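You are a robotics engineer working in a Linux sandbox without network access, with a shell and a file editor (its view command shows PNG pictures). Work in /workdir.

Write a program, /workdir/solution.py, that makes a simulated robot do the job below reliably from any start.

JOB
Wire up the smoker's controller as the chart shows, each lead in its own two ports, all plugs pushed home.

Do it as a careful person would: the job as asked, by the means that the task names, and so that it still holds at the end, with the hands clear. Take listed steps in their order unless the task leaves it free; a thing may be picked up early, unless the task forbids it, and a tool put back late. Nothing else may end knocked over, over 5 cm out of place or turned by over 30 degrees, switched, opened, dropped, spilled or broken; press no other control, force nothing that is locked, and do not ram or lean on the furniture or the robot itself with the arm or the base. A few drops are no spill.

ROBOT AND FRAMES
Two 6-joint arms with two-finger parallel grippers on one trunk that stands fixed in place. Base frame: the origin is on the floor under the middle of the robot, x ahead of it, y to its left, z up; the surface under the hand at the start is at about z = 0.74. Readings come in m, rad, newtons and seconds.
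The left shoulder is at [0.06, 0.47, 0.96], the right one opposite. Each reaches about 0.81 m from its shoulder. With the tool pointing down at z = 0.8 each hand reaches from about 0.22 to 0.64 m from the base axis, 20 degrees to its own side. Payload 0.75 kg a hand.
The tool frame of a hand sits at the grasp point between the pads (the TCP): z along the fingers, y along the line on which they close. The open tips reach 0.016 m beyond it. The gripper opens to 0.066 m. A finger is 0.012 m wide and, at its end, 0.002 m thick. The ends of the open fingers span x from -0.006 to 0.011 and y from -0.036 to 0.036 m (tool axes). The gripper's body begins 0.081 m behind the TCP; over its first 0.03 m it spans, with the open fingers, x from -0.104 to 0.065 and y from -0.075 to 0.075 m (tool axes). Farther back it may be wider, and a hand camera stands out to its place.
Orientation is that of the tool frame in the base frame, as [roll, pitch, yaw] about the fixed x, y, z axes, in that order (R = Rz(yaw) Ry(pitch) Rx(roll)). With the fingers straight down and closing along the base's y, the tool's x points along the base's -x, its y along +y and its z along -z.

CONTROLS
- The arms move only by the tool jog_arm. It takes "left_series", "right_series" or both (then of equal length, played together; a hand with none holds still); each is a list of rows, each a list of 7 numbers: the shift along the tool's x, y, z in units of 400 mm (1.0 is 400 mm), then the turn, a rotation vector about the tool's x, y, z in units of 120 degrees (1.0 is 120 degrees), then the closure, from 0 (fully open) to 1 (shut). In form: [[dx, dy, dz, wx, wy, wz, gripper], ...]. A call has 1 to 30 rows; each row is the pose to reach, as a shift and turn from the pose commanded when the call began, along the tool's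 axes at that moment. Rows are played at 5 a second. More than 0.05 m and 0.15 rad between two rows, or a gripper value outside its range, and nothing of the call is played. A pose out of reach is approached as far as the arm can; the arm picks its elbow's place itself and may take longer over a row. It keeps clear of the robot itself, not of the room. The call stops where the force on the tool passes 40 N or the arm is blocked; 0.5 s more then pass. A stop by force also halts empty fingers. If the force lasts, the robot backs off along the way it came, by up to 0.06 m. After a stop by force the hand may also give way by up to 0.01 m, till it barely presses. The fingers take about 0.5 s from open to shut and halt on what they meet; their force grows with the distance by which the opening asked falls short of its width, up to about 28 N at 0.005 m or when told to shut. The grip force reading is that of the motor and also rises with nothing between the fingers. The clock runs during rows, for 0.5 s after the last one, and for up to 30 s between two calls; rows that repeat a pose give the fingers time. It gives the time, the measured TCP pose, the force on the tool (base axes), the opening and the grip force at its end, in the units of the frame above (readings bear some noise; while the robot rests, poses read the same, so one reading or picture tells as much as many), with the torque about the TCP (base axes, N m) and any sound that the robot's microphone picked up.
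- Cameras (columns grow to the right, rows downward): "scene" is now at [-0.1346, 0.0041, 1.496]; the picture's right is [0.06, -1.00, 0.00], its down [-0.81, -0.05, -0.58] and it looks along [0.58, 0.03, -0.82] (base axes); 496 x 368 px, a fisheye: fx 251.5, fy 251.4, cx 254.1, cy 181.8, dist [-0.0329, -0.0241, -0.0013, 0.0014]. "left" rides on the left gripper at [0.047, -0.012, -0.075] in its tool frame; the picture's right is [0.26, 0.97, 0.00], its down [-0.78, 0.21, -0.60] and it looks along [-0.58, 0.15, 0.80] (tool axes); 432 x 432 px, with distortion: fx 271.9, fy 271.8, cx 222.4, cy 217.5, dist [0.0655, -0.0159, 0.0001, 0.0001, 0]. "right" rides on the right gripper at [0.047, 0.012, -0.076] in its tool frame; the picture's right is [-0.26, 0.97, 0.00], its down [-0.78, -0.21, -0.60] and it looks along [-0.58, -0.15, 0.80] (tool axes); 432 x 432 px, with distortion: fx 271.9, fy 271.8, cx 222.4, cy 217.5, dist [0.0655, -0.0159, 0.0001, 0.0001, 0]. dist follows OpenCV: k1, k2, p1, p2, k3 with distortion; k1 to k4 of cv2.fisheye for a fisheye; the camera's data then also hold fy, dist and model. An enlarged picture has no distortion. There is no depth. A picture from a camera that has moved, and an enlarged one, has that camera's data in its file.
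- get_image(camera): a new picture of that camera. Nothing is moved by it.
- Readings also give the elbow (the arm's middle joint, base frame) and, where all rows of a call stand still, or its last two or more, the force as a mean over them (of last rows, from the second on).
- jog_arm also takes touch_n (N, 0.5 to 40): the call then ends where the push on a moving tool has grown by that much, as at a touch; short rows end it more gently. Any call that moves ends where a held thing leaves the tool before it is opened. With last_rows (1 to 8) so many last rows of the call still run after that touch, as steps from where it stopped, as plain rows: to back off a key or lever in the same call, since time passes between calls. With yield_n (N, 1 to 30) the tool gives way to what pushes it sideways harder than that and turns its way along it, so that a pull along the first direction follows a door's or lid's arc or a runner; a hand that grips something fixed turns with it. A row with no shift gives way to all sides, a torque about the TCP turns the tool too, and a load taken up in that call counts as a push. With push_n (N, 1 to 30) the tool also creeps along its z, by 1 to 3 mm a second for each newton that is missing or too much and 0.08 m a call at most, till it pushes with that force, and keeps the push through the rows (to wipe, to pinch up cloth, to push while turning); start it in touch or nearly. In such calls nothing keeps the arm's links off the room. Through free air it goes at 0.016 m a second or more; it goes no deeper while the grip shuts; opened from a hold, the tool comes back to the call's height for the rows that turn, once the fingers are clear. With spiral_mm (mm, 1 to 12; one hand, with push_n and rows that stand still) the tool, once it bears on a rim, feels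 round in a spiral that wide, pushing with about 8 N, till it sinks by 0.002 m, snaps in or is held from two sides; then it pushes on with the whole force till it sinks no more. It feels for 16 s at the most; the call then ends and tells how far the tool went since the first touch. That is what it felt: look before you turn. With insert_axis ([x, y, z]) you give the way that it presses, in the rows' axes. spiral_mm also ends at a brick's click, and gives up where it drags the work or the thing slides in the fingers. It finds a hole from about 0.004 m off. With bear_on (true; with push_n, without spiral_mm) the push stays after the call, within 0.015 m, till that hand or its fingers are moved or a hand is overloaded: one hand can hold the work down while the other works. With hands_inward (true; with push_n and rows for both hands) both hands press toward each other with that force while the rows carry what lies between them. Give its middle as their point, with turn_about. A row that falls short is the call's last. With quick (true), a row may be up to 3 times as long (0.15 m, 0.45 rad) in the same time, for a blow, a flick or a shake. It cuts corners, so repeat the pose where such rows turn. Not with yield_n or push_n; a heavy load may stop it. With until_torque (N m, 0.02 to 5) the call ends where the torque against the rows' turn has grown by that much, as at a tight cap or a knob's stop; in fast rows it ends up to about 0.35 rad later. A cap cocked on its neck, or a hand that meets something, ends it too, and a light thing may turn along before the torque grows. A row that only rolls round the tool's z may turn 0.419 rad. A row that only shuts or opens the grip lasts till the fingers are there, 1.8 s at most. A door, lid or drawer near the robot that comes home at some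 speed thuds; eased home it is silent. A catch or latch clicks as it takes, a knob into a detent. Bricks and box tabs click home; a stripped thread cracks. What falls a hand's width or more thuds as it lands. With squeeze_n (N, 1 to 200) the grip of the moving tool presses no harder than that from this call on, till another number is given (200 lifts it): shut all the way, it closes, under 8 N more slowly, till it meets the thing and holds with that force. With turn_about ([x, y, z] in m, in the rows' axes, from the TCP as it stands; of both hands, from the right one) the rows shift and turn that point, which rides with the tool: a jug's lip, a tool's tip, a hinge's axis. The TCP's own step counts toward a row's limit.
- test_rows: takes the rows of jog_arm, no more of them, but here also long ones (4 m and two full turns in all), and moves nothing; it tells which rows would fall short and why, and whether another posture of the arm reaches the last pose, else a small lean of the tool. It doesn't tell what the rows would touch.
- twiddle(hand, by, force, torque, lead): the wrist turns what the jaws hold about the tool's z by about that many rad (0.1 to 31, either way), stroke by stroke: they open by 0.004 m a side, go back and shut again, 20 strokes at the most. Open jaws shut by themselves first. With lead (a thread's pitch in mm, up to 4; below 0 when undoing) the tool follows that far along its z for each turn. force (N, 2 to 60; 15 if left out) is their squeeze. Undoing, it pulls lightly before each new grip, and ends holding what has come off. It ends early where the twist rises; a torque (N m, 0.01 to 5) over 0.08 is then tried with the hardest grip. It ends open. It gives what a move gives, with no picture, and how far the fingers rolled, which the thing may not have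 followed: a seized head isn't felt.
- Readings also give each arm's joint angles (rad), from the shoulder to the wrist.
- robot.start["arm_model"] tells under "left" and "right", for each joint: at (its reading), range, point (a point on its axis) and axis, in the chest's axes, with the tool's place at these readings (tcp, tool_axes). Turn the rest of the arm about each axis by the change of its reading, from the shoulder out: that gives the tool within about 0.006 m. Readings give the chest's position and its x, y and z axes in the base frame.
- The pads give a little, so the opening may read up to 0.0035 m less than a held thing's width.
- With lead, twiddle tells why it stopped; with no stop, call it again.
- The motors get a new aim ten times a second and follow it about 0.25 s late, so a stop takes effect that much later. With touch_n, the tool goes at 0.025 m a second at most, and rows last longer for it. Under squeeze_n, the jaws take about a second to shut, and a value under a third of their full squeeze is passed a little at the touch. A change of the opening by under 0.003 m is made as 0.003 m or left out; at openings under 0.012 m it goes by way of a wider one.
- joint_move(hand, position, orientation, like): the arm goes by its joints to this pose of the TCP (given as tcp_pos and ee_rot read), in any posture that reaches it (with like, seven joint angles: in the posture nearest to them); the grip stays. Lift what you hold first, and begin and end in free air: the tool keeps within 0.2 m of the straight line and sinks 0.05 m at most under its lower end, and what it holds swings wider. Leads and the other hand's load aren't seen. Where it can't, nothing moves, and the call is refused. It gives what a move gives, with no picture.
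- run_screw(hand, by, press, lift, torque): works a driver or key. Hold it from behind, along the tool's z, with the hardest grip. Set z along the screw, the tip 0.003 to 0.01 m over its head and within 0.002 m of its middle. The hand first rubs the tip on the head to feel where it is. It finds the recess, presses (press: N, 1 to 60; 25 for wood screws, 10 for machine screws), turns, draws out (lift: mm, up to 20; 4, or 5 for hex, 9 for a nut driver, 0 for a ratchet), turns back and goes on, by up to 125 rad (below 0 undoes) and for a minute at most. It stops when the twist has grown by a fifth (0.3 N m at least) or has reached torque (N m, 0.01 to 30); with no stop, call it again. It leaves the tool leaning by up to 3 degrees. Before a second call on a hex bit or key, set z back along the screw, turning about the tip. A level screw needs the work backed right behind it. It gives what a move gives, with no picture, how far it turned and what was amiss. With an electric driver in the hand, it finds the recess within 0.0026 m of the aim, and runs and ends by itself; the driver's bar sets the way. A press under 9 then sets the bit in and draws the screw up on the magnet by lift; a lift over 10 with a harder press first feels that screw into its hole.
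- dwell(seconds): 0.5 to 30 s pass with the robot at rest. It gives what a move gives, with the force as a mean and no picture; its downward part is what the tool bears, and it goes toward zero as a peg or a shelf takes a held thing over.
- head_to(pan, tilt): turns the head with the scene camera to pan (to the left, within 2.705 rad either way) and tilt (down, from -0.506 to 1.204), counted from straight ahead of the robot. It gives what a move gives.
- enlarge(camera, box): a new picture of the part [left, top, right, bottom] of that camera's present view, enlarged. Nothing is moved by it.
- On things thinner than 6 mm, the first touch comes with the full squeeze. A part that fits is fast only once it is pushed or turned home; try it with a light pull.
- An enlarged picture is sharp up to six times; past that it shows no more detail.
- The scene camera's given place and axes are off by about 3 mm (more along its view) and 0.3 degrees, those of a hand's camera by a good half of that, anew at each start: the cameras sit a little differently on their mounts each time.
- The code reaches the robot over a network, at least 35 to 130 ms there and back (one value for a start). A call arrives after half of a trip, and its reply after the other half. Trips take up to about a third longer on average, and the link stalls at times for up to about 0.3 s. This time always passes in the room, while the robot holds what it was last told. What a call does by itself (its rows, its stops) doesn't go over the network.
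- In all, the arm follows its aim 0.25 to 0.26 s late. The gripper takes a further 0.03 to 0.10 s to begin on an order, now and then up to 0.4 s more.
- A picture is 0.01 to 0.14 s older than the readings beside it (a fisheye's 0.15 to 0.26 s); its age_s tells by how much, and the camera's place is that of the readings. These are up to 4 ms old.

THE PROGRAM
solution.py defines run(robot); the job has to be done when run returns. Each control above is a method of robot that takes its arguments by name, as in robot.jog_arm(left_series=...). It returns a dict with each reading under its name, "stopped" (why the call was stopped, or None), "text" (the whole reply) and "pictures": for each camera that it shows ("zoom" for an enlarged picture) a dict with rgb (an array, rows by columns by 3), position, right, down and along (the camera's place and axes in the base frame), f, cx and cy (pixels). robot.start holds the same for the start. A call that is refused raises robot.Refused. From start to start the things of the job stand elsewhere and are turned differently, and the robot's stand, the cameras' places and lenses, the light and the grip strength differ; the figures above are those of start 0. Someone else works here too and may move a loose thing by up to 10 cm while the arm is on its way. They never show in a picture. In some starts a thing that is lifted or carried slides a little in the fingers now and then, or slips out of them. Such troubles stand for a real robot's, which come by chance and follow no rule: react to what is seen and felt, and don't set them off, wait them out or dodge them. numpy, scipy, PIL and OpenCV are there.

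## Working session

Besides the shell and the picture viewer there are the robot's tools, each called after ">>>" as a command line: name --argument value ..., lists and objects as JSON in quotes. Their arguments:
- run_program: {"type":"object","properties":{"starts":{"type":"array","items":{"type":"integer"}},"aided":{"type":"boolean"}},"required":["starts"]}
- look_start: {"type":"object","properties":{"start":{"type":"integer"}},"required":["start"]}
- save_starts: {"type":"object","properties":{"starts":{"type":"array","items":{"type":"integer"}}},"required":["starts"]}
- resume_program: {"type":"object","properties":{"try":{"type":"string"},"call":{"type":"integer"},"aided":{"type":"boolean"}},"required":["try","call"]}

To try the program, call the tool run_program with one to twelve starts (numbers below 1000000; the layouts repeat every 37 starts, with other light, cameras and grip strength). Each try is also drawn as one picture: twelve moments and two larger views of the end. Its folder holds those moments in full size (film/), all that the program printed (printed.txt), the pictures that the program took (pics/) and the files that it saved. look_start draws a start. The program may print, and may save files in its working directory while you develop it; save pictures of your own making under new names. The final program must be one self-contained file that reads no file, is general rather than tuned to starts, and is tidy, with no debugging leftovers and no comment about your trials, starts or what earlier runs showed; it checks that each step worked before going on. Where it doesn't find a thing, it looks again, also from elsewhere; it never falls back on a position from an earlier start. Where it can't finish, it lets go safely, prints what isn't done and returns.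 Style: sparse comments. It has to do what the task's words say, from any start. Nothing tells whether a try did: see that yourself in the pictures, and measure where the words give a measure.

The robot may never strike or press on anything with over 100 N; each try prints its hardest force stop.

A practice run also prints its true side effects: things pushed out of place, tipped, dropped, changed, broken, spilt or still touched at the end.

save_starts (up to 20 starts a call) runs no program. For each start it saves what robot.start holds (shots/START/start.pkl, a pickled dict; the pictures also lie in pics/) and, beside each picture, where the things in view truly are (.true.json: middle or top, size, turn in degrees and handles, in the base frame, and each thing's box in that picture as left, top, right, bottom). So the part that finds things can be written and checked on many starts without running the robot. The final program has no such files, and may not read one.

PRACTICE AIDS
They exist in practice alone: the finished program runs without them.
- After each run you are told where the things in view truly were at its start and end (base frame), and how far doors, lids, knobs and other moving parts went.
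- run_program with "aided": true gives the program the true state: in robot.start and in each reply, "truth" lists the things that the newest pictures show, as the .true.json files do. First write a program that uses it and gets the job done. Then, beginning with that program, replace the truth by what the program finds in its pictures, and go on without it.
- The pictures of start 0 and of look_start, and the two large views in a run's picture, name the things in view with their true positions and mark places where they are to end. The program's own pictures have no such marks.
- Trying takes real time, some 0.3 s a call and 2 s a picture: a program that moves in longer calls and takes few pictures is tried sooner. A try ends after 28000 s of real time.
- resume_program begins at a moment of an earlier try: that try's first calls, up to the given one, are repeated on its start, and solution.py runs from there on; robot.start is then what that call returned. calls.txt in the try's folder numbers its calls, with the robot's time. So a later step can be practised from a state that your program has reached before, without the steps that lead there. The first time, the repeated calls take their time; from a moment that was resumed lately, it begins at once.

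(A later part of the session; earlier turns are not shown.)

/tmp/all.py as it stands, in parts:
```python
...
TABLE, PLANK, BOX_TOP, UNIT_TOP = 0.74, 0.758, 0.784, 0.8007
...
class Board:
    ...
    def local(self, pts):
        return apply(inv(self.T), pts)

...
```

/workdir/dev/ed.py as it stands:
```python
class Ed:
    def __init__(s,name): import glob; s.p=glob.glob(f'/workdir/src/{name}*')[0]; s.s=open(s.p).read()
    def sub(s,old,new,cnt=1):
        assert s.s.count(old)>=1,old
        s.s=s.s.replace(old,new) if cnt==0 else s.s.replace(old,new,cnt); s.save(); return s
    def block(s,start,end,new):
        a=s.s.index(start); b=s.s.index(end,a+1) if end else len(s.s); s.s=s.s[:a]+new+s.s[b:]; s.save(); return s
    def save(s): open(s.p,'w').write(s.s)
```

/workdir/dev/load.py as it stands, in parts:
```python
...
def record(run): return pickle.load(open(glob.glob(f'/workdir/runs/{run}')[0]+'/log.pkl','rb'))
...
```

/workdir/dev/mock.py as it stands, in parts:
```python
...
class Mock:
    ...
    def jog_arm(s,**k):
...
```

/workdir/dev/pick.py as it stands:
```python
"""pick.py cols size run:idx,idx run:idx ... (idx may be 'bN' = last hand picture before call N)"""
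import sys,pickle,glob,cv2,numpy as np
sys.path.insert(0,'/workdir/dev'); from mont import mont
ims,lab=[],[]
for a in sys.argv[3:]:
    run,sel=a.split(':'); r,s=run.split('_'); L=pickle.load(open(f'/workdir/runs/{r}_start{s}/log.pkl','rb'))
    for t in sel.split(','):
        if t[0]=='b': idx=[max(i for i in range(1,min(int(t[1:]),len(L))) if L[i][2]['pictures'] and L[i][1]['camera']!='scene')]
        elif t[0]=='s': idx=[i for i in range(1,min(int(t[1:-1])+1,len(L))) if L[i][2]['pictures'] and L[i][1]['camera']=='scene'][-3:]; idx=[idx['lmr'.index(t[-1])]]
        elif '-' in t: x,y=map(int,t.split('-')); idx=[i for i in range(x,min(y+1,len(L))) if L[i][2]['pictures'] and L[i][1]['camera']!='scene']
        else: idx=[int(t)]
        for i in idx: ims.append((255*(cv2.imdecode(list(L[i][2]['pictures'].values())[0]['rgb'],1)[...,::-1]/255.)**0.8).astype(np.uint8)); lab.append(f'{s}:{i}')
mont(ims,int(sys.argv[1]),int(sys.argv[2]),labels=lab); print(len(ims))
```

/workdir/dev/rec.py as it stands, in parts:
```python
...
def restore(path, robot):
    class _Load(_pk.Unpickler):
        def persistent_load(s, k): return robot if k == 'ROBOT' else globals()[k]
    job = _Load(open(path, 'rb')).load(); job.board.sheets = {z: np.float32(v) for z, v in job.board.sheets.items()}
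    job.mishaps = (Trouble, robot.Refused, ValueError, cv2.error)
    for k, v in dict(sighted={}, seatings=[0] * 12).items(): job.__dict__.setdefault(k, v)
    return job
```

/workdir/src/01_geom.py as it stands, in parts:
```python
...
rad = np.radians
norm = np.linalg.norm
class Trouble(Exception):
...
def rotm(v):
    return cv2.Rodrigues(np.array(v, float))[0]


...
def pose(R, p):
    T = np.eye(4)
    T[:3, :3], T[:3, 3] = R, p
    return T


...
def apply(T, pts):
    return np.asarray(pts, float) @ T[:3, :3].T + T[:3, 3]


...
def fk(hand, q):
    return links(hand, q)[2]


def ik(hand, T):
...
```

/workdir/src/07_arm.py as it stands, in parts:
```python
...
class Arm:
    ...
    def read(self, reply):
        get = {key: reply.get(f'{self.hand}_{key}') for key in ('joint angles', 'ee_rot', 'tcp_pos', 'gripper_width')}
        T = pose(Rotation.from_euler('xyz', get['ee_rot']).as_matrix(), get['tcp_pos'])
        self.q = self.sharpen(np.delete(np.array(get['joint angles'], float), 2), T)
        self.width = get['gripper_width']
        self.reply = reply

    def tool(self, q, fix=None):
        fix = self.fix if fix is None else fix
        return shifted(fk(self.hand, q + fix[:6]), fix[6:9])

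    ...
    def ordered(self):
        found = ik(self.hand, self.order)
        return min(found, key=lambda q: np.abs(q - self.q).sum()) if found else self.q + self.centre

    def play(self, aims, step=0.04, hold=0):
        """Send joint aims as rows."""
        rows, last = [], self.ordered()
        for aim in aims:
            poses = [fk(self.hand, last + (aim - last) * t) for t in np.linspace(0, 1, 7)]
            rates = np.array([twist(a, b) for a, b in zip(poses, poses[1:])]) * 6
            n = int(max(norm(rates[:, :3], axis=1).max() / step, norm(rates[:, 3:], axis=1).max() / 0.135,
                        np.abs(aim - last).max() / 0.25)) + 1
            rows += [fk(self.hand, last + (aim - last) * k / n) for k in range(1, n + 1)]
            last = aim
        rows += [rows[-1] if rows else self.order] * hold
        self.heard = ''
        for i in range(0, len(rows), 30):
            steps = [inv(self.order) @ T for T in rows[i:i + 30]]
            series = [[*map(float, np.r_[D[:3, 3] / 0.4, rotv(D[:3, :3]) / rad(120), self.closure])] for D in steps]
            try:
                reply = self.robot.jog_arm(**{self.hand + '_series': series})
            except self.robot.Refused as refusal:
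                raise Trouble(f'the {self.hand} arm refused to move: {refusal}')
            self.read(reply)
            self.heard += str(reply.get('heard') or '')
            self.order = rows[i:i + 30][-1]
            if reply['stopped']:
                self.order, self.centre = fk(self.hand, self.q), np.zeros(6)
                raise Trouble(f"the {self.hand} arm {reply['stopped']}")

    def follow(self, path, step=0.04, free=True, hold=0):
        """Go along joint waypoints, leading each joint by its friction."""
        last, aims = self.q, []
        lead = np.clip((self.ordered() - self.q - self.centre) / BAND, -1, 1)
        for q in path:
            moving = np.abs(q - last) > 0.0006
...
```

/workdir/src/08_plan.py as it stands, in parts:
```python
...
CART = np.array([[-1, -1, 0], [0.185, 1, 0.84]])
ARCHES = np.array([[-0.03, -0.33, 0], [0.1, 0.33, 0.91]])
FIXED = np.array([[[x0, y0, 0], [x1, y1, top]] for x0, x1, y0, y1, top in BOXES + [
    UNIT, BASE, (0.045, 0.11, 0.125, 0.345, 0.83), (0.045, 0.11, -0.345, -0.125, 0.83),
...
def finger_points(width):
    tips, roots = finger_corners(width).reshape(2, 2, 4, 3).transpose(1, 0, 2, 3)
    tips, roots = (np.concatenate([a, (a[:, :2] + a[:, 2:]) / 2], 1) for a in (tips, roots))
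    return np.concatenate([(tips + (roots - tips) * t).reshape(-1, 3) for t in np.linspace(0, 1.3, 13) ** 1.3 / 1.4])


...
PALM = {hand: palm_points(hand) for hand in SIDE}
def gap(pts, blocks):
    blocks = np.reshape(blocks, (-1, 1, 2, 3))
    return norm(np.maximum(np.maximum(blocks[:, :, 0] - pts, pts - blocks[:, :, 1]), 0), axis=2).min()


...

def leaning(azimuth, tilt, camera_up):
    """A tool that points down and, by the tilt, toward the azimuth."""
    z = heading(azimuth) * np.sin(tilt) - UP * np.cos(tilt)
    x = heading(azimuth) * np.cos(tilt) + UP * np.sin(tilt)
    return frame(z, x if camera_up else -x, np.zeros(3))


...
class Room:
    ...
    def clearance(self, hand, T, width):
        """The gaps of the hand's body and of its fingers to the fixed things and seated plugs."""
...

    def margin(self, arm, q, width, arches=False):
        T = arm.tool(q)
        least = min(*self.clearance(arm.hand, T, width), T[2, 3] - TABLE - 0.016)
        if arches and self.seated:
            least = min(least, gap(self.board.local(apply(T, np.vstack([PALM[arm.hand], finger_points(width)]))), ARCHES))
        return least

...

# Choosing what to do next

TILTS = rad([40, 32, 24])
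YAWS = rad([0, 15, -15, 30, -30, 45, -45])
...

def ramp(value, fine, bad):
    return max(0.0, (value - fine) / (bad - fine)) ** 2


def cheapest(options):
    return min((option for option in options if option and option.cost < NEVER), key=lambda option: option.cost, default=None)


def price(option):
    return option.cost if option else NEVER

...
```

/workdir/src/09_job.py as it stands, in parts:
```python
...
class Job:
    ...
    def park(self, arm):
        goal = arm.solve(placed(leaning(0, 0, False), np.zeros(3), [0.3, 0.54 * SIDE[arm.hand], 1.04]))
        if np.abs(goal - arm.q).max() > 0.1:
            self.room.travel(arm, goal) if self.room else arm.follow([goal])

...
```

```bash
cd /workdir; cat > dev/t.py <<'E'
exec(open('/workdir/dev/load.py').read())
L=record('021_start1')
class R: Refused=KeyError
for n in (587,623,634,645):
    job=restore(f'/workdir/runs/021_start1/state_{n}.pkl',R); a=job.arms['right']
    print(n,'q',a.q,'\n centre',a.centre,'\n ordered',a.ordered(),a.order[:3,3])
job=restore(f'/workdir/runs/021_start1/state_623.pkl',R); a=job.arms['right']
for n in (630,631):
    rows=L[n][1]['right_series']
    for row in rows[::3]+rows[-1:]:
        T=a.order@pose(rotm(np.array(row[3:6])*rad(120)),np.array(row[:3])*0.4)
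        print(T[:3,3],[q.round(2) for q in ik('right',T)][:1])
    a.order=T
    print(L[n][2]['text'][:900])
E
python3 dev/t.py
```

```text
587 q [-0.3151 -0.3919  2.0192  0.0679  1.4814 -0.2958] 
 centre [ 0.0102 -0.0041 -0.0006 -0.0129  0.0053  0.0131] 
 ordered [-0.3047 -0.4102  2.0235  0.0529  1.4897 -0.2826] [ 0.2944 -0.5327  1.0467]
623 q [-0.3176 -0.3938  2.0244  0.0798  1.4787 -0.301 ] 
 centre [ 0.0114 -0.001  -0.0024 -0.0148  0.0081  0.0116] 
 ordered [-0.3052 -0.4085  2.0253  0.0629  1.4898 -0.2877] [ 0.2947 -0.5308  1.0459]
634 q [-0.9844 -1.0775  2.0292  0.4962  1.633  -0.8077] 
 centre [ 2.7793  2.6356 -0.9084 -1.6377 -0.4683  0.2072] 
 ordered [ 1.7979  1.5781  1.1137 -1.1435  1.1616 -0.5985] [ 0.1334 -0.0465  0.5235]
645 q [-1.7578 -1.1687  2.3405  0.529   1.8031 -1.4899] 
 centre [-0.0312  3.8651 -1.9683 -3.1557 -0.7896  1.241 ] 
 ordered [-1.7921  2.7163  0.3653 -2.6288  1.0105 -0.2469] [-0.0739 -0.687   0.2656]
[ 0.2942 -0.5307  1.0474] [array([-0.31, -0.41,  2.03,  0.06,  1.49, -0.29])]
[ 0.2517 -0.5172  1.125 ] [array([-0.31, -0.76,  2.03,  0.06,  1.49, -0.29])]
[ 0.1863 -0.4967  1.1825] [array([ 2.84, -1.08,  2.03, -0.3 ,  2.93,  2.56])]
[ 0.2347 -0.4963  1.2077] [array([-0.09, -0.91,  1.88, -0.05,  1.47, -0.43])]
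[ 0.2924 -0.4742  1.2251] [array([ 0.13, -0.71,  1.74, -0.17,  1.44, -0.56])]
[ 0.3498 -0.4259  1.2336] [array([ 0.34, -0.5 ,  1.6 , -0.28,  1.42, -0.7 ])]
[ 0.3959 -0.3513  1.2323] [array([ 0.56, -0.3 ,  1.46, -0.4 ,  1.39, -0.84])]
[ 0.4197 -0.2545  1.2207] [array([ 0.77, -0.1 ,  1.32, -0.52,  1.37, -0.98])]
[ 0.4128 -0.144   1.1988] [array([ 0.99,  0.11,  1.18, -0.63,  1.35, -1.11])]
[ 0.416  -0.0823  1.1194] [array([ 1.06,  0.32,  1.13, -0.67,  1.34, -1.16])]
[ 0.4244 -0.0673  1.0463] [array([ 1.06,  0.46,  1.13, -0.67,  1.34, -1.16])]
time: 842.3
left_tcp_pos: [0.2919, 0.5339, 1.0434]
left_ee_rot: [-3.119, 0.028, -3.134]
left_force: [3.5, 1.6, -0.8]
left_ft_torque: [-0.02, 0.0, 0.04]
left_gripper_width: 0.0235
left_gripper_force: 0.1
left_joint angles: [-0.293, -0.403, 0.0, 2.028, 0.028, 1.497, -0.288]
left_elbow: [-0.0001, 0.4519, 1.259]
right_tcp_pos: [0.1932, -0.5024, 1.1791]
right_ee_rot: [-2.985, 0.703, -3.093]
right_force: [2.5, -2.7, 6.6]
right_ft_torque: [-0.21, -0.18, -0.21]
right_gripper_width: 0.0238
right_gripper_force: 0.0
right_joint angles: [-1.018, -1.075, 0.0, 2.025, 0.504, 1.648, -0.827]
right_elbow: [-0.064, -0.2691, 1.155]
right hand out of reach, approached as far as the arm can: row 7 (row 7: the arm can't take that pose from this posture; short by 0.009 m and 0.035 rad)
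right joints allow a turn about the tool's z of: [4.189, -2.269]
chest position: [-0.0001, -0.0001, 0.96]
chest axes: [[1.0, 0.
[ 0.4267 -0.0632  1.0091] [array([ 1.06,  0.53,  1.13, -0.67,  1.34, -1.16])]
[ 0.426  -0.0645  0.8967] [array([ 1.06,  0.74,  1.13, -0.67,  1.34, -1.16])]
[ 0.4191 -0.0767  0.8229] [array([ 1.06,  0.88,  1.13, -0.67,  1.34, -1.16])]
time: 843.1
left_tcp_pos: [0.2919, 0.5339, 1.0434]
left_ee_rot: [-3.119, 0.028, -3.134]
left_force: [0.9, 0.6, 0.5]
left_ft_torque: [0.02, 0.03, 0.0]
left_gripper_width: 0.0235
left_gripper_force: 0.0
left_joint angles: [-0.293, -0.403, 0.0, 2.028, 0.028, 1.497, -0.288]
left_elbow: [-0.0001, 0.4519, 1.259]
right_tcp_pos: [0.1936, -0.5013, 1.1784]
right_ee_rot: [-2.99, 0.705, -3.091]
right_force: [-0.4, -2.1, 7.9]
right_ft_torque: [0.3, 0.26, 0.2]
right_gripper_width: 0.0238
right_gripper_force: 0.0
right_joint angles: [-1.042, -1.075, 0.0, 2.028, 0.524, 1.658, -0.846]
right_elbow: [-0.059, -0.266, 1.155]
right hand out of reach, approached as far as the arm can: row 1 (row 1: the arm can't take that pose from this posture; short by 0.036 m and 0.07 rad)
right joints allow a turn about the tool's z of: [4.014, -2.269]
chest position: [-0.0001, -0.0001, 0.96]
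chest axes: [[1.0, 0.0, 0.0], 
```

```bash
cd /workdir; python3 - <<'E'
import pickle,glob,re,numpy as np
for d in sorted(glob.glob('runs/02[01]_*')+glob.glob('runs/019_*')):
    L=pickle.load(open(d+'/log.pkl','rb'))
    for i,e in enumerate(L):
        t=e[2].get('text','')
        for l in t.split('\n'):
            if ('reach' in l or 'short' in l or 'stopped' in l or 'slid' in l or 'left the' in l) and not (d.endswith('021_start1') and i>630): print(d[5:],i,l[:230])
print(sorted(L[100][2].keys()))
E
for d in runs/02[01]_*; do echo $d; python3 - $d <<'E'
import sys,re,collections
S=collections.defaultdict(list)
for l in open(sys.argv[1]+'/printed.txt'):
    if l.startswith('inspect'):
        for p,f,h in re.findall(r'(\d+):([\d.]+)/(-?[\d.]+)',l): S[int(p)].append((float(f),float(h)))
for p,v in sorted(S.items()):
    h=[x[1] for x in v]
    if max(h)-min(h)>0.7 or max(h)>0.8 or min(x[0] for x in v)<0.45: print('  ',p,' '.join(f'{a:.2f}/{b}' for a,b in v))
E
done; ls runs/021_start10
```

```text
019_start2 226 stopped in row 3 (left hand): the force on the tool passed its limit at 40 N (the readings are from after the stop); the commanded pose is now the measured one
019_start7 466 stopped in row 1 (right hand): the force on the tool passed its limit at 40 N (the readings are from after the stop); the commanded pose is now the measured one
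020_start0 370 stopped in row 4 (right hand): the arm was blocked; the commanded pose is now the measured one
020_start0 473 stopped in row 4 (right hand): the arm was blocked; the commanded pose is now the measured one
020_start2 504 stopped in row 12 (right hand): the force on the tool passed its limit at 40 N (the readings are from after the stop); the commanded pose is now the measured one
021_start1 439 stopped in row 4 (left hand): the arm was blocked; the commanded pose is now the measured one
021_start1 584 stopped in row 11 (left hand): the force on the tool passed its limit at 40 N (the readings are from after the stop); the commanded pose is now the measured one
021_start1 630 right hand out of reach, approached as far as the arm can: row 7 (row 7: the arm can't take that pose from this posture; short by 0.009 m and 0.035 rad)
021_start10 472 stopped in row 7 (right hand): the force on the tool passed its limit at 40 N (the readings are from after the stop); the commanded pose is now the measured one
021_start10 473 stopped in row 11 (right hand): the force on the tool passed its limit at 40 N (the readings are from after the stop); the commanded pose is now the measured one
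['chest axes', 'chest position', 'head pan, tilt', "left joints allow a turn about the tool's z of", 'left_ee_rot', 'left_elbow', 'left_force', 'left_ft_torque', 'left_gripper_force', 'left_gripper_width', 'left_joint angles', 'left_tcp_pos', 'pictures', 'right_ee_rot', 'right_elbow', 'right_force', 'right_ft_torque', 'right_gripper_force', 'right_gripper_width', 'right_joint angles', 'right_tcp_pos', 'stopped', 'text', 'time']
runs/020_start0
   0 0.68/-1.0 0.62/-0.1 0.65/0.1 0.61/0.1 0.66/0.1 0.65/-0.0 0.62/0.0 0.64/-0.1 0.63/0.1 0.64/0.1 0.64/0.1 0.64/0.2 0.64/-0.0 0.65/0.1 0.65/-0.1 0.65/0.2 0.64/0.1 0.62/0.1 0.64/0.1 0.65/0.1 0.64/0.1
   3 0.82/-0.6 0.83/-0.6 0.82/-0.2 0.83/-0.2 0.86/0.3
   7 0.86/-0.7 0.87/0.1 0.86/0.3 0.87/0.3 0.87/0.2 0.87/0.3 0.86/0.2 0.86/0.3 0.86/0.3 0.86/0.2 0.86/0.2 0.85/0.2 0.86/0.2 0.85/0.1 0.87/0.2 0.87/0.2 0.87/0.1 0.87/0.1 0.87/0.1 0.87/0.2
   8 0.87/-0.8 0.87/8.1 0.87/-0.8 0.87/-0.8 0.87/-0.8 0.87/-0.8 0.87/-0.8 0.88/8.7 0.88/8.7 0.87/-0.8 0.87/-0.5 0.87/-0.6 0.87/-0.6 0.87/-0.5 0.87/-0.5 0.87/-0.6
   9 0.80/-0.9 0.79/-0.8 0.80/-0.7 0.78/-0.8 0.81/-0.8 0.74/-0.6 0.82/-0.8 0.77/-0.8 0.81/-0.6 0.78/-0.6 0.83/-0.9 0.82/-0.7 0.82/-0.8 0.77/-0.6 0.80/-0.7 0.80/-0.8 0.76/-1.4 0.81/-1.3 0.74/-1.1 0.80/-1.4 0.79/-1.3 0.77/-1.3
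   10 0.72/-0.9 0.72/0.3 0.69/-0.0 0.69/2.0
runs/020_start11
   0 0.79/0.7 0.78/0.0 0.78/0.1 0.78/0.1 0.78/0.1 0.77/0.1 0.77/0.1 0.77/0.1 0.77/0.1 0.78/0.1 0.79/0.1 0.78/0.1 0.70/-0.1 0.79/0.1
runs/020_start2
   4 0.74/0.0 0.66/-0.1 0.65/-0.0 0.59/3.1 0.58/-2.4 0.58/-2.4 0.59/2.9
runs/020_start5
   0 0.79/-1.1 0.64/0.1 0.62/0.0 0.63/0.0 0.66/0.0 0.69/0.0 0.68/0.1 0.68/0.0 0.69/0.1 0.73/0.0 0.69/0.0 0.71/0.2 0.71/0.2 0.72/0.2 0.73/0.2
   5 0.74/0.3 0.64/1.0 0.62/1.0 0.64/1.1 0.65/1.2 0.65/1.4 0.63/1.3 0.63/1.3 0.62/1.3 0.64/1.4 0.63/1.3 0.64/1.3 0.65/1.3
   6 0.87/2.9 0.87/1.2 0.64/-0.4
   7 0.86/-0.2 0.86/-0.1 0.86/-0.2 0.85/0.1 0.78/-0.0 0.78/-0.0 0.77/-0.0 0.71/0.2 0.72/0.2 0.72/0.2 0.70/0.3 0.77/0.7 0.78/0.9 0.72/1.0
runs/020_start7
   4 0.79/-0.7 0.68/-0.8 0.40/-0.9
   5 0.81/-0.8 0.73/0.5 0.76/0.5 0.76/0.7 0.76/0.7 0.76/0.7 0.78/0.6 0.76/0.6 0.77/0.6 0.75/0.6 0.77/0.6 0.77/0.6 0.76/0.6 0.75/0.6 0.76/0.6 0.76/0.6 0.75/0.7 0.78/0.7 0.74/0.8 0.74/0.8 0.71/1.0
   6 0.86/-0.1 0.86/-0.2 0.86/-0.3 0.87/-1.0 0.87/-1.0 0.87/-0.9 0.87/-1.0 0.87/-1.0 0.87/-1.0 0.87/-0.7 0.87/-0.7 0.87/-0.7 0.87/-0.7 0.87/-0.7 0.87/-0.7
runs/020_start9
   4 0.80/-0.5 0.70/-0.8 0.70/-0.8 0.70/-0.8 0.70/-0.8 0.70/-0.9 0.71/-0.9 0.70/-0.8 0.71/-0.9 0.64/0.3 0.67/-2.7 0.67/-2.7
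   5 0.72/0.7 0.64/1.0 0.63/0.7 0.64/0.8
runs/021_start1
   0 0.72/-0.0 0.58/2.0 0.59/2.1 0.57/2.5 0.58/2.0 0.56/2.1 0.59/2.0 0.59/2.0
   1 0.86/-0.3 0.86/-0.3 0.00/0.0
   3 0.70/2.3 0.59/-1.7 0.62/-0.9
   6 0.86/0.1 0.86/0.1 0.86/0.1 0.00/0.0
   7 0.83/2.4 0.76/2.3 0.76/2.4 0.77/2.3 0.76/2.3 0.76/2.4 0.76/2.4
   8 0.86/-0.4 0.87/-0.2 0.87/-0.2 0.86/-0.2 0.87/-0.2 0.00/0.0 0.80/-0.2 0.80/-0.3 0.80/-0.2 0.79/-0.2 0.81/-0.2 0.80/-0.3
runs/021_start10
   3 0.81/-0.7 0.81/-0.7 0.80/1.0 0.82/0.9 0.81/1.1
   8 0.87/-0.4 0.87/-0.4 0.87/-0.5 0.87/-0.5 0.86/0.4 0.86/0.4 0.86/0.4
runs/021_start3
   0 0.79/0.3 0.66/0.9 0.68/0.9 0.68/1.0 0.71/1.0 0.71/1.0 0.56/1.0 0.60/1.0 0.57/1.0 0.72/1.0 0.72/1.0
   2 0.80/1.3 0.79/1.1 0.78/1.1 0.77/1.0 0.67/0.9
   4 0.81/-0.1 0.68/-0.2 0.67/-0.2 0.68/-0.2 0.68/-0.2 0.68/-0.2 0.68/-0.2 0.69/-0.7 0.68/-0.8 0.69/-0.8 0.69/-0.6 0.68/-0.7 0.69/-0.8 0.69/-0.8 0.69/-0.7
   7 0.86/0.1 0.86/0.1 0.86/0.1 0.86/0.9 0.86/0.7 0.86/0.7 0.86/0.7 0.86/0.8 0.86/0.8 0.72/0.8
runs/021_start4
   0 0.75/-0.8 0.62/0.3 0.55/0.3 0.58/0.3 0.61/0.3 0.62/0.3 0.69/0.3 0.55/0.4 0.59/0.5 0.73/0.7 0.68/0.8
   5 0.78/0.1 0.74/0.5 0.72/1.3 0.77/0.5 0.52/0.7 0.70/0.7 0.72/0.7 0.71/0.7 0.72/0.7 0.72/0.7 0.71/0.7 0.71/0.7 0.72/0.7
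   7 0.81/-0.0 0.82/-0.0 0.82/0.0 0.81/-0.0 0.81/-0.1 0.81/-0.0 0.79/0.1 0.81/0.2 0.81/0.7 0.83/0.8
runs/021_start6
   0 0.68/3.8 0.79/0.1 0.81/0.2 0.78/0.5 0.81/0.2 0.81/0.3 0.76/0.6 0.75/0.6 0.75/0.6 0.76/0.6 0.76/0.6 0.75/0.6 0.74/0.7 0.76/0.6
   1 0.79/0.3 0.66/-0.1 0.66/-0.1 0.62/1.7 0.65/-0.1 0.63/0.3 0.30/-1.5 0.00/0.0 0.69/1.3 0.70/0.7 0.67/0.7 0.69/0.8 0.69/0.7 0.69/0.7 0.70/0.7 0.69/0.7
   2 0.71/0.5 0.78/0.5 0.79/0.6 0.79/0.6 0.79/0.6 0.78/1.1 0.57/0.6 0.57/0.6 0.56/0.6 0.59/2.9 0.58/0.6
   5 0.83/-1.1 0.80/-0.4 0.81/-0.4 0.81/-0.4 0.80/-0.4 0.81/-0.4 0.81/-0.4 0.81/-0.4 0.81/-0.4 0.81/-0.4 0.81/-0.4 0.81/-0.4 0.80/-0.4 0.81/-0.4 0.82/-0.4 0.82/-0.4 0.81/-0.4 0.81/-0.4
   6 0.86/-0.1 0.86/-0.1 0.86/-0.1 0.86/-0.1 0.86/-0.1 0.86/-0.1 0.86/-0.2 0.87/0.8 0.51/0.6 0.50/0.6 0.50/0.6 0.50/0.6 0.50/0.6
   7 0.87/0.5 0.87/0.4 0.87/0.4 0.86/0.4 0.86/1.0 0.86/1.0 0.86/0.9 0.83/0.6 0.82/0.6 0.82/0.6 0.82/0.6 0.82/0.7
runs/021_start8
   0 0.78/-0.4 0.72/0.7 0.72/0.8 0.72/0.8 0.72/0.8 0.73/0.8 0.76/0.7 0.74/0.7 0.78/0.7 0.77/0.8
calls.txt
film
film.png
log.pkl
pics
printed.txt
solution.py
state_128.pkl
state_164.pkl
state_200.pkl
state_238.pkl
state_259.pkl
state_292.pkl
state_326.pkl
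state_347.pkl
state_396.pkl
state_435.pkl
state_476.pkl
state_514.pkl
state_548.pkl
state_60.pkl
state_93.pkl
```

```bash
cd /workdir; python3 dev/pick.py 3 560 021_1:549,550,551,588,589,590 && python3 - <<'E'
import pickle
L=pickle.load(open('/workdir/runs/021_start1/log.pkl','rb'))
print([(i,L[i][1]) for i in (549,550,551,588,589,590)])
E
```

```text
6
[(549, {'camera': 'scene', 'box': [163.1548177920701, 138.44501042916443, 243.1548177920701, 218.44501042916443]}), (550, {'camera': 'scene', 'box': [224.85775296117407, 138.48550974661632, 304.85775296117407, 218.48550974661632]}), (551, {'camera': 'scene', 'box': [285.15812312004573, 138.66865311377612, 365.15812312004573, 218.66865311377612]}), (588, {'camera': 'scene', 'box': [163.1548177920701, 138.44501042916443, 243.1548177920701, 218.44501042916443]}), (589, {'camera': 'scene', 'box': [224.85775296117407, 138.48550974661632, 304.85775296117407, 218.48550974661632]}), (590, {'camera': 'scene', 'box': [285.15812312004573, 138.66865311377612, 365.15812312004573, 218.66865311377612]})]
```

View /workdir/pics/m.png

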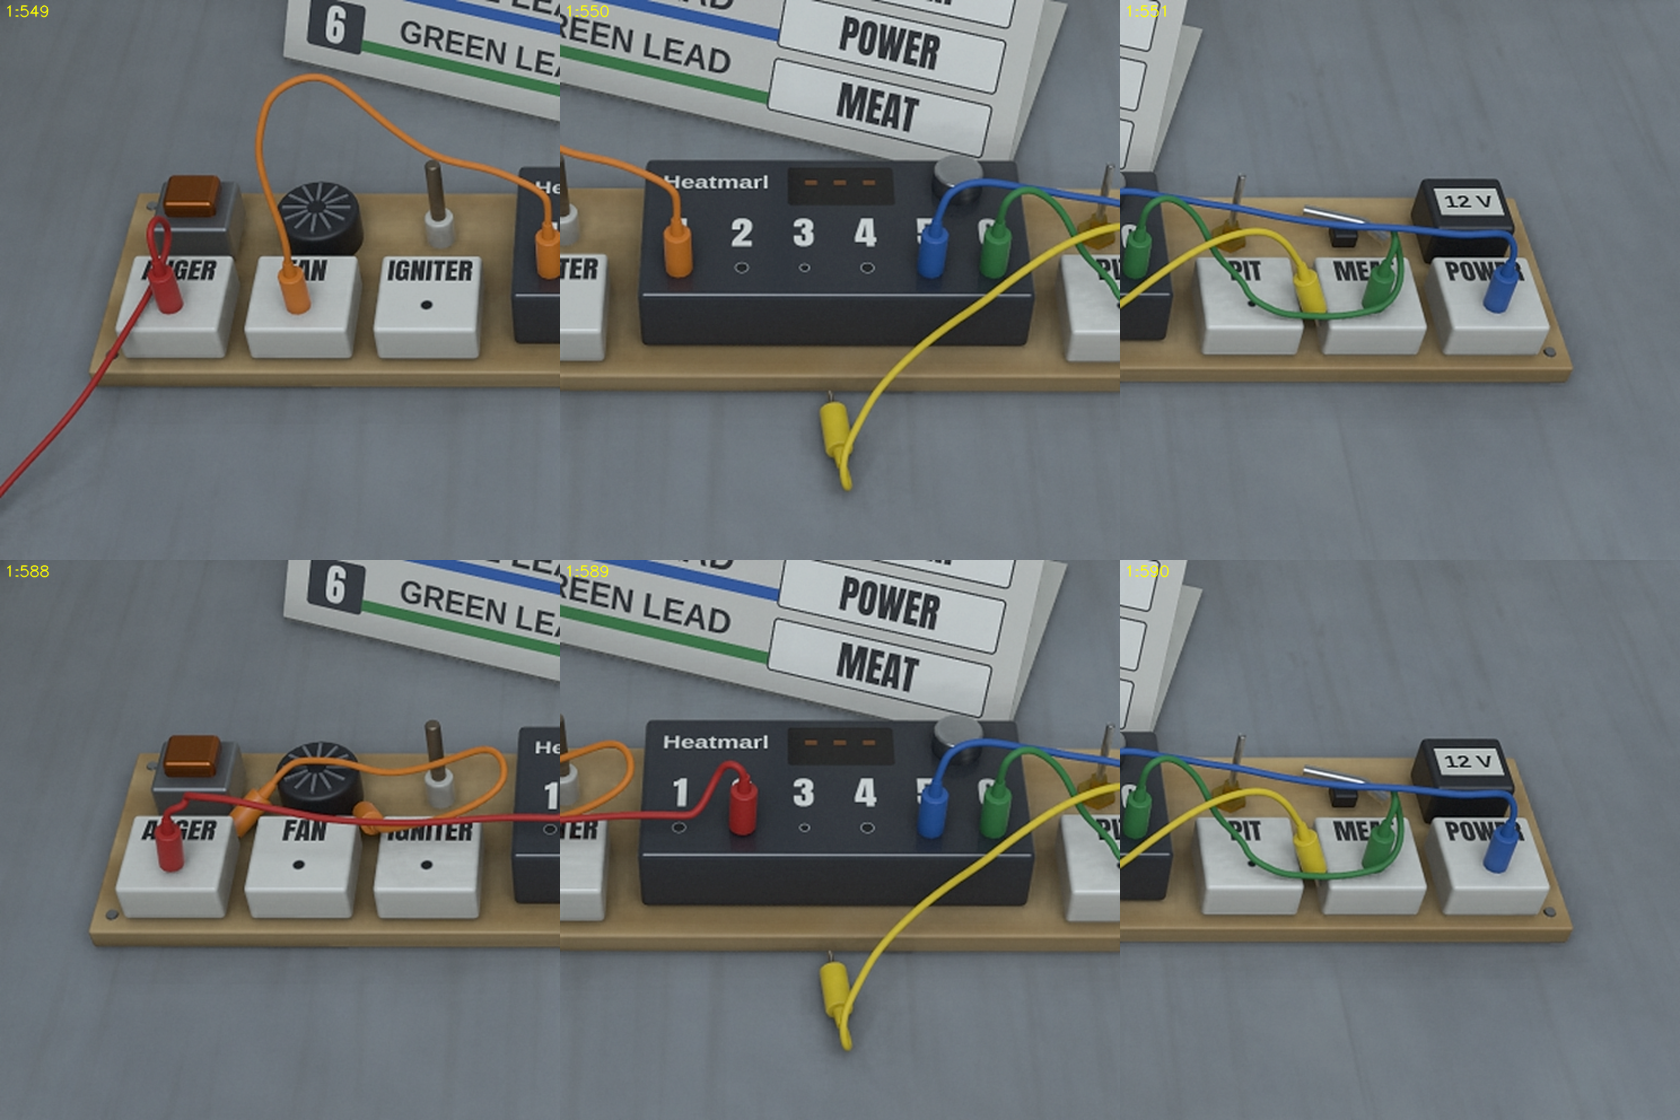

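```bash
cd /workdir; cp -r src src_021; (for s in 1 6 10; do python3 dev/harvest.py 021 $s; done > /tmp/h1.txt 2>&1 &) ; grep -h " pull" runs/02[01]_*/printed.txt | cut -c1-150; cat runs/02[01]_*/printed.txt | grep "in hand" | awk '{print $NF}' | sort | uniq -c; cat dev/virt.py
```

```text
 pull 8 [ 2.7 -3.4 24.3] [ -0.1  1. -12.3] 0.0135 pop
 pull 8 [ 0.1402 -0.384  0.3266] [ 8.5  8.5 -21.9] 0.0137 
 pull 14 [ 0.4 -0.1 3.1] [ 6.9 11.2 -25.8] 0.0137 
 pull 8 [ 3.6 5.1 30.4] [ 5.1 9.1 -9. ] 0.0137 pop
 pull 8 [ 0.0591 -0.1797 0.3299] [ 13.1 15.8 -22.8] 0.0135 
 pull 14 [0. 0.2 2. ] [ 11.2 14.4 -27.2] 0.0135 
 pull 8 [ 4.1 -4.1 29.8] [ -0.2  1.9 -10. ] 0.0137 pop
 pull 8 [ 4.7 -3. 33.8] [ 0.8 -0.3 -8.7] 0.0139 
 pull 8 [ 3.2 -3.2 24.7] [ 5.8 -10.1 -11.2] 0.0138 pop
 pull 8 [ 0.1658 -0.0899 0.9021] [ 10.8 -13.8 -22.3] 0.0135 
 pull 14 [ 3.9 -4.7 32.1] [ 2.2 -3.9 -14.6] 0.0133 pop
 pull 8 [1.3 0.4 4.8] [ -3.2 -1.4 -12.1] 0.0136 
 pull 12 [ 9.5 6.4 32.2] [ 1.8 1.9 -7.8] 0.0139 pop
 pull 8 [0.4934 0.1274 1.1256] [ 1.8  2.6 -13.1] 0.0146 
 pull 12 [ 0.7 -0.6 3.2] [ -0.1  1.3 -20.7] 0.0139 
 pull 16 [10.8 6.5 36.7] [ 1.4 0.3 -6.4] 0.0136 pop
 pull 8 [0.0813 0.2968 1.9328] [-2.2 0.1 -7.7] 0.0153 
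 pull 12 [1.6 0.9 8.9] [ -4.8 -1.2 -14.6] 0.0153 
 pull 16 [ 4.5 5.2 25.7] [ -2.2  2.5 -10.8] 0.0024 
 pull 8 [-0.0849 -0.4935 1.9283] [ 1.9 -3.5 -14.2] 0.0136 
 pull 12 [ 0.1 -0.6 2.4] [ -0.3 -2.3 -19.1] 0.0136 
 pull 16 [ 3.5 -2.4 8.3] [ 7.6 -12.5 -21.5] 0.0136 
 pull 8 [ 0.9 -0.3 2.1] [ -3.6 -0.3 -14.1] 0.0139 
 pull 12 [ 8.6 -6.3 26.2] [-1.1 0.2 -8.6] 0.0138 pop
 pull 8 [-0.6309 -0.0915 1.3213] [ 2.9 -7.5 -16.1] 0.0137 
 pull 12 [-0.2 -0.6 2.1] [ 0.1 -4.7 -18.8] 0.0137 
 pull 16 [ 6.2 -9.1 38.7] [ 3.6 -9.2 -10.2] 0.0138 pop
 pull 8 [ 0.132 -0.1927 0.0178] [ -0.8  0.8 -17.8] 0.0137 
 pull 12 [ 0.1247 -0.7002 0.8355] [ -3.1  1.1 -20. ] 0.0137 
 pull 16 [ 0.2 -0.8 2.2] [ -4.5 -0.7 -24.4] 0.0137 
 pull 20 [ 11.2 -11.  42.1] [-0.9 1.4 -6.7] 0.0137 pop
     11 0.0133
     15 0.0134
     90 0.0135
     73 0.0136
    224 0.0137
     18 0.0138
     77 0.0139
"""planner and paths only: perception and contact are stubbed"""
exec(open('/workdir/dev/load.py').read())
import os
WIR={'orange': [1, 6], 'red': [0, 7], 'yellow': [3, 8], 'purple': [2, 9], 'blue': [5, 10], 'green': [4, 11]}
if not os.path.exists('/workdir/dev/layouts.pkl'):
    out=[]
    for s in range(12):
        job,L=replay_board('013_start0'); b,V,_=old_board(s); job.board=b; job.room=Room(b); job.wiring=WIR; job.white=V[0].white
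        it=iter([V[0],V[5],V[6]]); job.scene=lambda *a: next(it); job.survey(); print(s,b.pins[:6])
        out.append((b.T,{c:[(p.centre,p.axis,p.fit) for p in v] for c,v in job.loose.items()},job.strands,job.covered))
    pickle.dump(out,open('/workdir/dev/layouts.pkl','wb'))
import copy
BASE,L=replay_board('013_start0'); BASE.robot=None
for a in BASE.arms.values(): a.robot=None
quiet=len(sys.argv)>2
_say=say
def say(*a):
    if a[0] in(' lay',' bring',' set down') or (not quiet and a[0]!='MOVE'): print(' ',*a[:(2 if a[0]==' set down' else 6)],end='')
def mark(j): pass
def follow(s,path,step=0.04,free=True,hold=0): s.q=np.array(path[-1])
Arm.follow=follow; Arm.play=lambda s,*a,**k: None
def fingers(s,w,rows=3): s.closure=1-w/SPAN; s.width=max(w,0.0137)
Arm.fingers=fingers
rng=np.random.default_rng(0)
class V(Job):
    def survey(s,v): pass
    def overview(s): pass
    def inspect(s): pass
    def sight(s,arm,plug,spread): return Plug(plug.colour,plug.centre,plug.axis,1)
    def in_hand(s,arm,held): return held
    def insert(s,arm,held,port,az): arm.line(upright(held,az,s.board.ports[port])); s.trail=[]; arm.fingers(RELEASE); s.room.seated[port]=held.colour
    def perform(s,m):
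        c=m.grip.plug.colour
        print(f"\n{c:6s} {m.grip.arm.hand[0]} cost {m.cost:.1f} grip {m.grip.cost:.1f} port {m.port}",np.round(np.degrees([m.grip.tilt,m.grip.yaw,m.azimuth or 0,(m.lay or np.pi)-np.pi])),m.grip.flip,end='')
        s.robot.n=0; Job.perform(s,m); s.strands[c]=np.zeros((0,3)); s.covered={k:0 for k in s.covered}
        if m.port is None: s.loose[c]=[gripped(c,m.grip.tilt,m.grip.flip).moved(m.grip.arm.T)]
        elif m.lay is not None: s.loose[c]=[Plug(c,(s.board.ports[m.port]+heading(m.lay+rng.normal()*0.2)*rng.uniform(.11,.22))*[1,1,0]+UP*LYING,heading(m.lay+rng.normal()*0.4),1)]
for k,(T,loose,strands,covered) in enumerate(pickle.load(open('/workdir/dev/layouts.pkl','rb'))):
    if str(k) not in sys.argv[1].split(',') and sys.argv[1]!='all': continue
    job=copy.deepcopy(BASE); job.robot=Feed(L); job.__class__=V; job.board.T=T; job.wiring=WIR; t0=time.time()
    job.rank(); job.loose={c:[Plug(c,*p) for p in v] for c,v in loose.items()}; job.strands=strands; job.covered=covered
    print('\n== layout',k,T[:2,3],end='')
    try: job.wire()
    except Trouble as t: print('\nGAVE UP',t)
    print(f' {time.time()-t0:.0f}s',end='')
```

```bash
cd /workdir; cat > dev/t.py <<'E'
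exec(open('/workdir/dev/ed.py').read())
e=Ed('07')
e.block("            try:\n                reply = self.robot.jog_arm","    def follow(",'''            try:
                reply = self.robot.jog_arm(**{self.hand + '_series': series})
            except self.robot.Refused as refusal:
                raise self.halted(f'refused to move: {refusal}')
            self.read(reply)
            self.heard += str(reply.get('heard') or '')
            self.order = rows[i:i + 30][-1]
            if reply['stopped'] or 'out of reach' in reply['text']:
                raise self.halted(reply['stopped'] or 'fell short of a pose')

    def halted(self, why):
        self.order, self.centre = fk(self.hand, self.q), np.zeros(6)
        return Trouble(f'the {self.hand} arm {why}')

''')
e=Ed('08')
e.sub("ARCHES = np.array([[-0.03, -0.33, 0], [0.1, 0.33, 0.91]])\n","ARCHES = np.array([[[-0.04, -0.33, 0], [0.1, 0.33, 0.92]], [[-0.2, -0.45, 0], [0.1, 0.45, 0.82]]])\nFOLDED = np.array([0, -0.2, 1.8, 0, 0, 0])\n")
e.block("    def margin(self","\n\n# Choosing",'''    def margin(self, arm, q, width):
        T = arm.tool(q)
        return min(*self.clearance(arm.hand, T, width), T[2, 3] - TABLE - 0.016)

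    def passable(self, arm, path, width, least):
        least = min(least, *(0.8 * self.margin(arm, q, width) for q in (path[0], path[-1])))
        return all(self.margin(arm, q, width) >= least for q in stations(path))

    def exposure(self, arm, path):
        """How far the hand goes within or close by the space where plugged leads arch."""
        poses = [arm.tool(q) for q in stations(path)]
        hand = np.vstack([PALM[arm.hand], finger_points(arm.width)])[::3]
        near = [sum(ramp(gap(self.board.local(apply(T, hand)), block), 0.06, 0) for block in ARCHES) for T in poses]
        return np.convolve(near, [0.5, 0.5], 'valid') @ norm(np.diff([T[:3, 3] for T in poses], axis=0), axis=1)

    def travel(self, arm, goal, least=0.02):
        """Move by the joints, folding the arm on the way as far as keeps it off things and leads."""
        def folded(q, share):
            return q + (FOLDED - q) * (FOLDED != 0) * share

        def cost(path):
            return np.abs(np.diff(path, axis=0)).max(1).sum() + (30 * self.exposure(arm, path) if self.seated else 0)

        paths = [[arm.q, folded(arm.q, a), folded(goal, b), goal] for a, b in product((0, 0.3, 0.6, 1), repeat=2)]
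        for path in sorted(paths, key=cost):
            if self.passable(arm, path, arm.width, least):
                return arm.follow([q for before, q in zip(path, path[1:]) if (q != before).any()])
        raise Trouble(f'the {arm.hand} arm finds no free way')
''')
e.sub('''def leaning(''','''def ramp(value, fine, bad):
    return max(0.0, (value - fine) / (bad - fine)) ** 2


def stations(path):
    return [path[0]] + [a + (b - a) * t for a, b in zip(path, path[1:])
                        for t in np.linspace(0, 1, int(np.abs(b - a).max() / 0.08) + 2)[1:]]


def leaning(''')
a=e.s.rindex("def ramp("); b=e.s.index("def cheapest("); e.s=e.s[:a]+e.s[b:]; e.save()
E
python3 dev/t.py; cat > dev/t2.py <<'E'
exec(open('/workdir/dev/load.py').read())
class R: Refused=KeyError
def show(run,n_after,st,goal_call=None):
    L=record(run); job=restore(f'/workdir/runs/{run}/state_{st}.pkl',R)
    e=L[n_after]; hand='left' if 'left_series' in e[1] else 'right'; arm=job.arms[hand]; arm.read(e[2])
    def follow(path,*a,**k):
        print(run,n_after,len(path),'exposure %.3f'%job.room.exposure(arm,[arm.q]+path))
        for q in stations([arm.q]+path)[::2]:
            T=arm.tool(q); print('   ',job.board.local(T[:3,3]).round(3),T[:3,2].round(2),'%.3f'%gap(job.board.local(apply(T,np.vstack([PALM[hand],finger_points(0.024)]))),ARCHES[0]))
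    arm.follow=follow; t=time.time()
    if goal_call is None: job.park(arm)
    else:
        q=arm.q; arm.read(L[goal_call][2]); g=arm.q; arm.q=q; job.room.travel(arm,g)
    print(time.time()-t)
show('021_start1',583,548); show('021_start10',471,435); show('021_start1',587,587,556) ;show('021_start1',623,623,594)
E
python3 dev/t2.py
```

```text
021_start1 583 2 exposure 0.100
    [-0.055  0.062  0.86 ] [ 0.85 -0.16 -0.5 ] 0.000
    [-0.055  0.063  0.926] [ 0.88 -0.2  -0.44] 0.000
    [-0.059  0.069  0.99 ] [ 0.89 -0.24 -0.38] 0.055
    [-0.027  0.127  1.   ] [ 0.91 -0.1  -0.41] 0.066
    [-0.004  0.186  1.008] [ 0.89  0.04 -0.45] 0.074
    [0.01  0.245 1.014] [ 0.85  0.17 -0.5 ] 0.078
    [0.015 0.302 1.018] [ 0.79  0.28 -0.55] 0.081
    [0.012 0.356 1.021] [ 0.71  0.37 -0.6 ] 0.084
    [0.002 0.405 1.023] [ 0.61  0.44 -0.66] 0.106
    [-0.015  0.449  1.024] [ 0.51  0.47 -0.72] 0.121
    [-0.035  0.487  1.024] [ 0.4   0.49 -0.78] 0.138
    [-0.059  0.518  1.025] [ 0.3   0.47 -0.83] 0.162
    [-0.085  0.543  1.025] [ 0.21  0.43 -0.88] 0.189
    [-0.112  0.562  1.026] [ 0.13  0.37 -0.92] 0.214
    [-0.138  0.574  1.028] [ 0.07  0.29 -0.95] 0.236
    [-0.163  0.581  1.031] [ 0.02  0.2  -0.98] 0.258
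    [-0.187  0.584  1.035] [ 0.    0.1  -0.99] 0.281
    [-0.208  0.582  1.04 ] [-0. -0. -1.] 0.304
0.0892343521118164
021_start10 471 2 exposure 0.098
    [-0.054 -0.089  0.864] [ 0.85  0.   -0.53] 0.000
    [-0.047 -0.078  0.942] [ 0.89  0.07 -0.45] 0.006
    [-0.034 -0.1    0.985] [ 0.91  0.03 -0.42] 0.050
    [-0.016 -0.15   0.993] [ 0.89 -0.09 -0.45] 0.059
    [-0.005 -0.199  0.999] [ 0.85 -0.21 -0.49] 0.065
    [-0.001 -0.247  1.004] [ 0.79 -0.31 -0.53] 0.068
    [-0.004 -0.292  1.008] [ 0.71 -0.4  -0.57] 0.070
    [-0.011 -0.334  1.01 ] [ 0.63 -0.47 -0.62] 0.071
    [-0.023 -0.372  1.012] [ 0.53 -0.51 -0.68] 0.081
    [-0.039 -0.405  1.013] [ 0.43 -0.53 -0.73] 0.098
    [-0.057 -0.434  1.014] [ 0.34 -0.53 -0.78] 0.119
    [-0.078 -0.457  1.015] [ 0.25 -0.5  -0.83] 0.135
    [-0.099 -0.475  1.017] [ 0.17 -0.46 -0.87] 0.152
    [-0.12  -0.489  1.019] [ 0.1  -0.4  -0.91] 0.169
    [-0.14  -0.498  1.021] [ 0.05 -0.32 -0.95] 0.187
    [-0.16  -0.503  1.025] [ 0.01 -0.24 -0.97] 0.206
    [-0.177 -0.505  1.03 ] [-0.01 -0.14 -0.99] 0.228
    [-0.193 -0.504  1.036] [-0.01 -0.05 -1.  ] 0.241
0.09578442573547363
021_start1 587 1 exposure 0.045
    [-0.209  0.576  1.044] [ 0.03  0.01 -1.  ] 0.304
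    [-0.183  0.552  1.013] [-0.07 -0.01 -1.  ] 0.255
    [-0.165  0.522  0.978] [-0.18 -0.01 -0.98] 0.201
    [-0.154  0.489  0.939] [-0.29  0.02 -0.96] 0.142
    [-0.153  0.454  0.899] [-0.38  0.07 -0.92] 0.080
    [-0.162  0.421  0.857] [-0.46  0.14 -0.88] 0.027
0.03855276107788086
021_start1 623 2 exposure 0.109
    [-0.208 -0.494  1.042] [ 0.02  0.02 -1.  ] 0.246
    [-0.172 -0.483  1.039] [ 0.07 -0.09 -0.99] 0.218
    [-0.134 -0.461  1.038] [ 0.15 -0.18 -0.97] 0.184
    [-0.097 -0.425  1.04 ] [ 0.26 -0.24 -0.93] 0.147
    [-0.065 -0.376  1.042] [ 0.39 -0.25 -0.88] 0.115
    [-0.042 -0.315  1.045] [ 0.52 -0.22 -0.82] 0.104
    [-0.032 -0.242  1.049] [ 0.64 -0.13 -0.76] 0.108
    [-0.039 -0.161  1.052] [ 0.73  0.01 -0.69] 0.112
    [-0.066 -0.076  1.053] [ 0.77  0.17 -0.62] 0.118
    [-0.082 -0.025  1.025] [ 0.75  0.24 -0.61] 0.094
    [-0.072 -0.009  0.964] [ 0.72  0.18 -0.67] 0.036
    [-0.067 -0.     0.9  ] [ 0.69  0.13 -0.72] 0.010
    [-0.066  0.002  0.833] [ 0.65  0.06 -0.76] 0.009
0.06336069107055664
```

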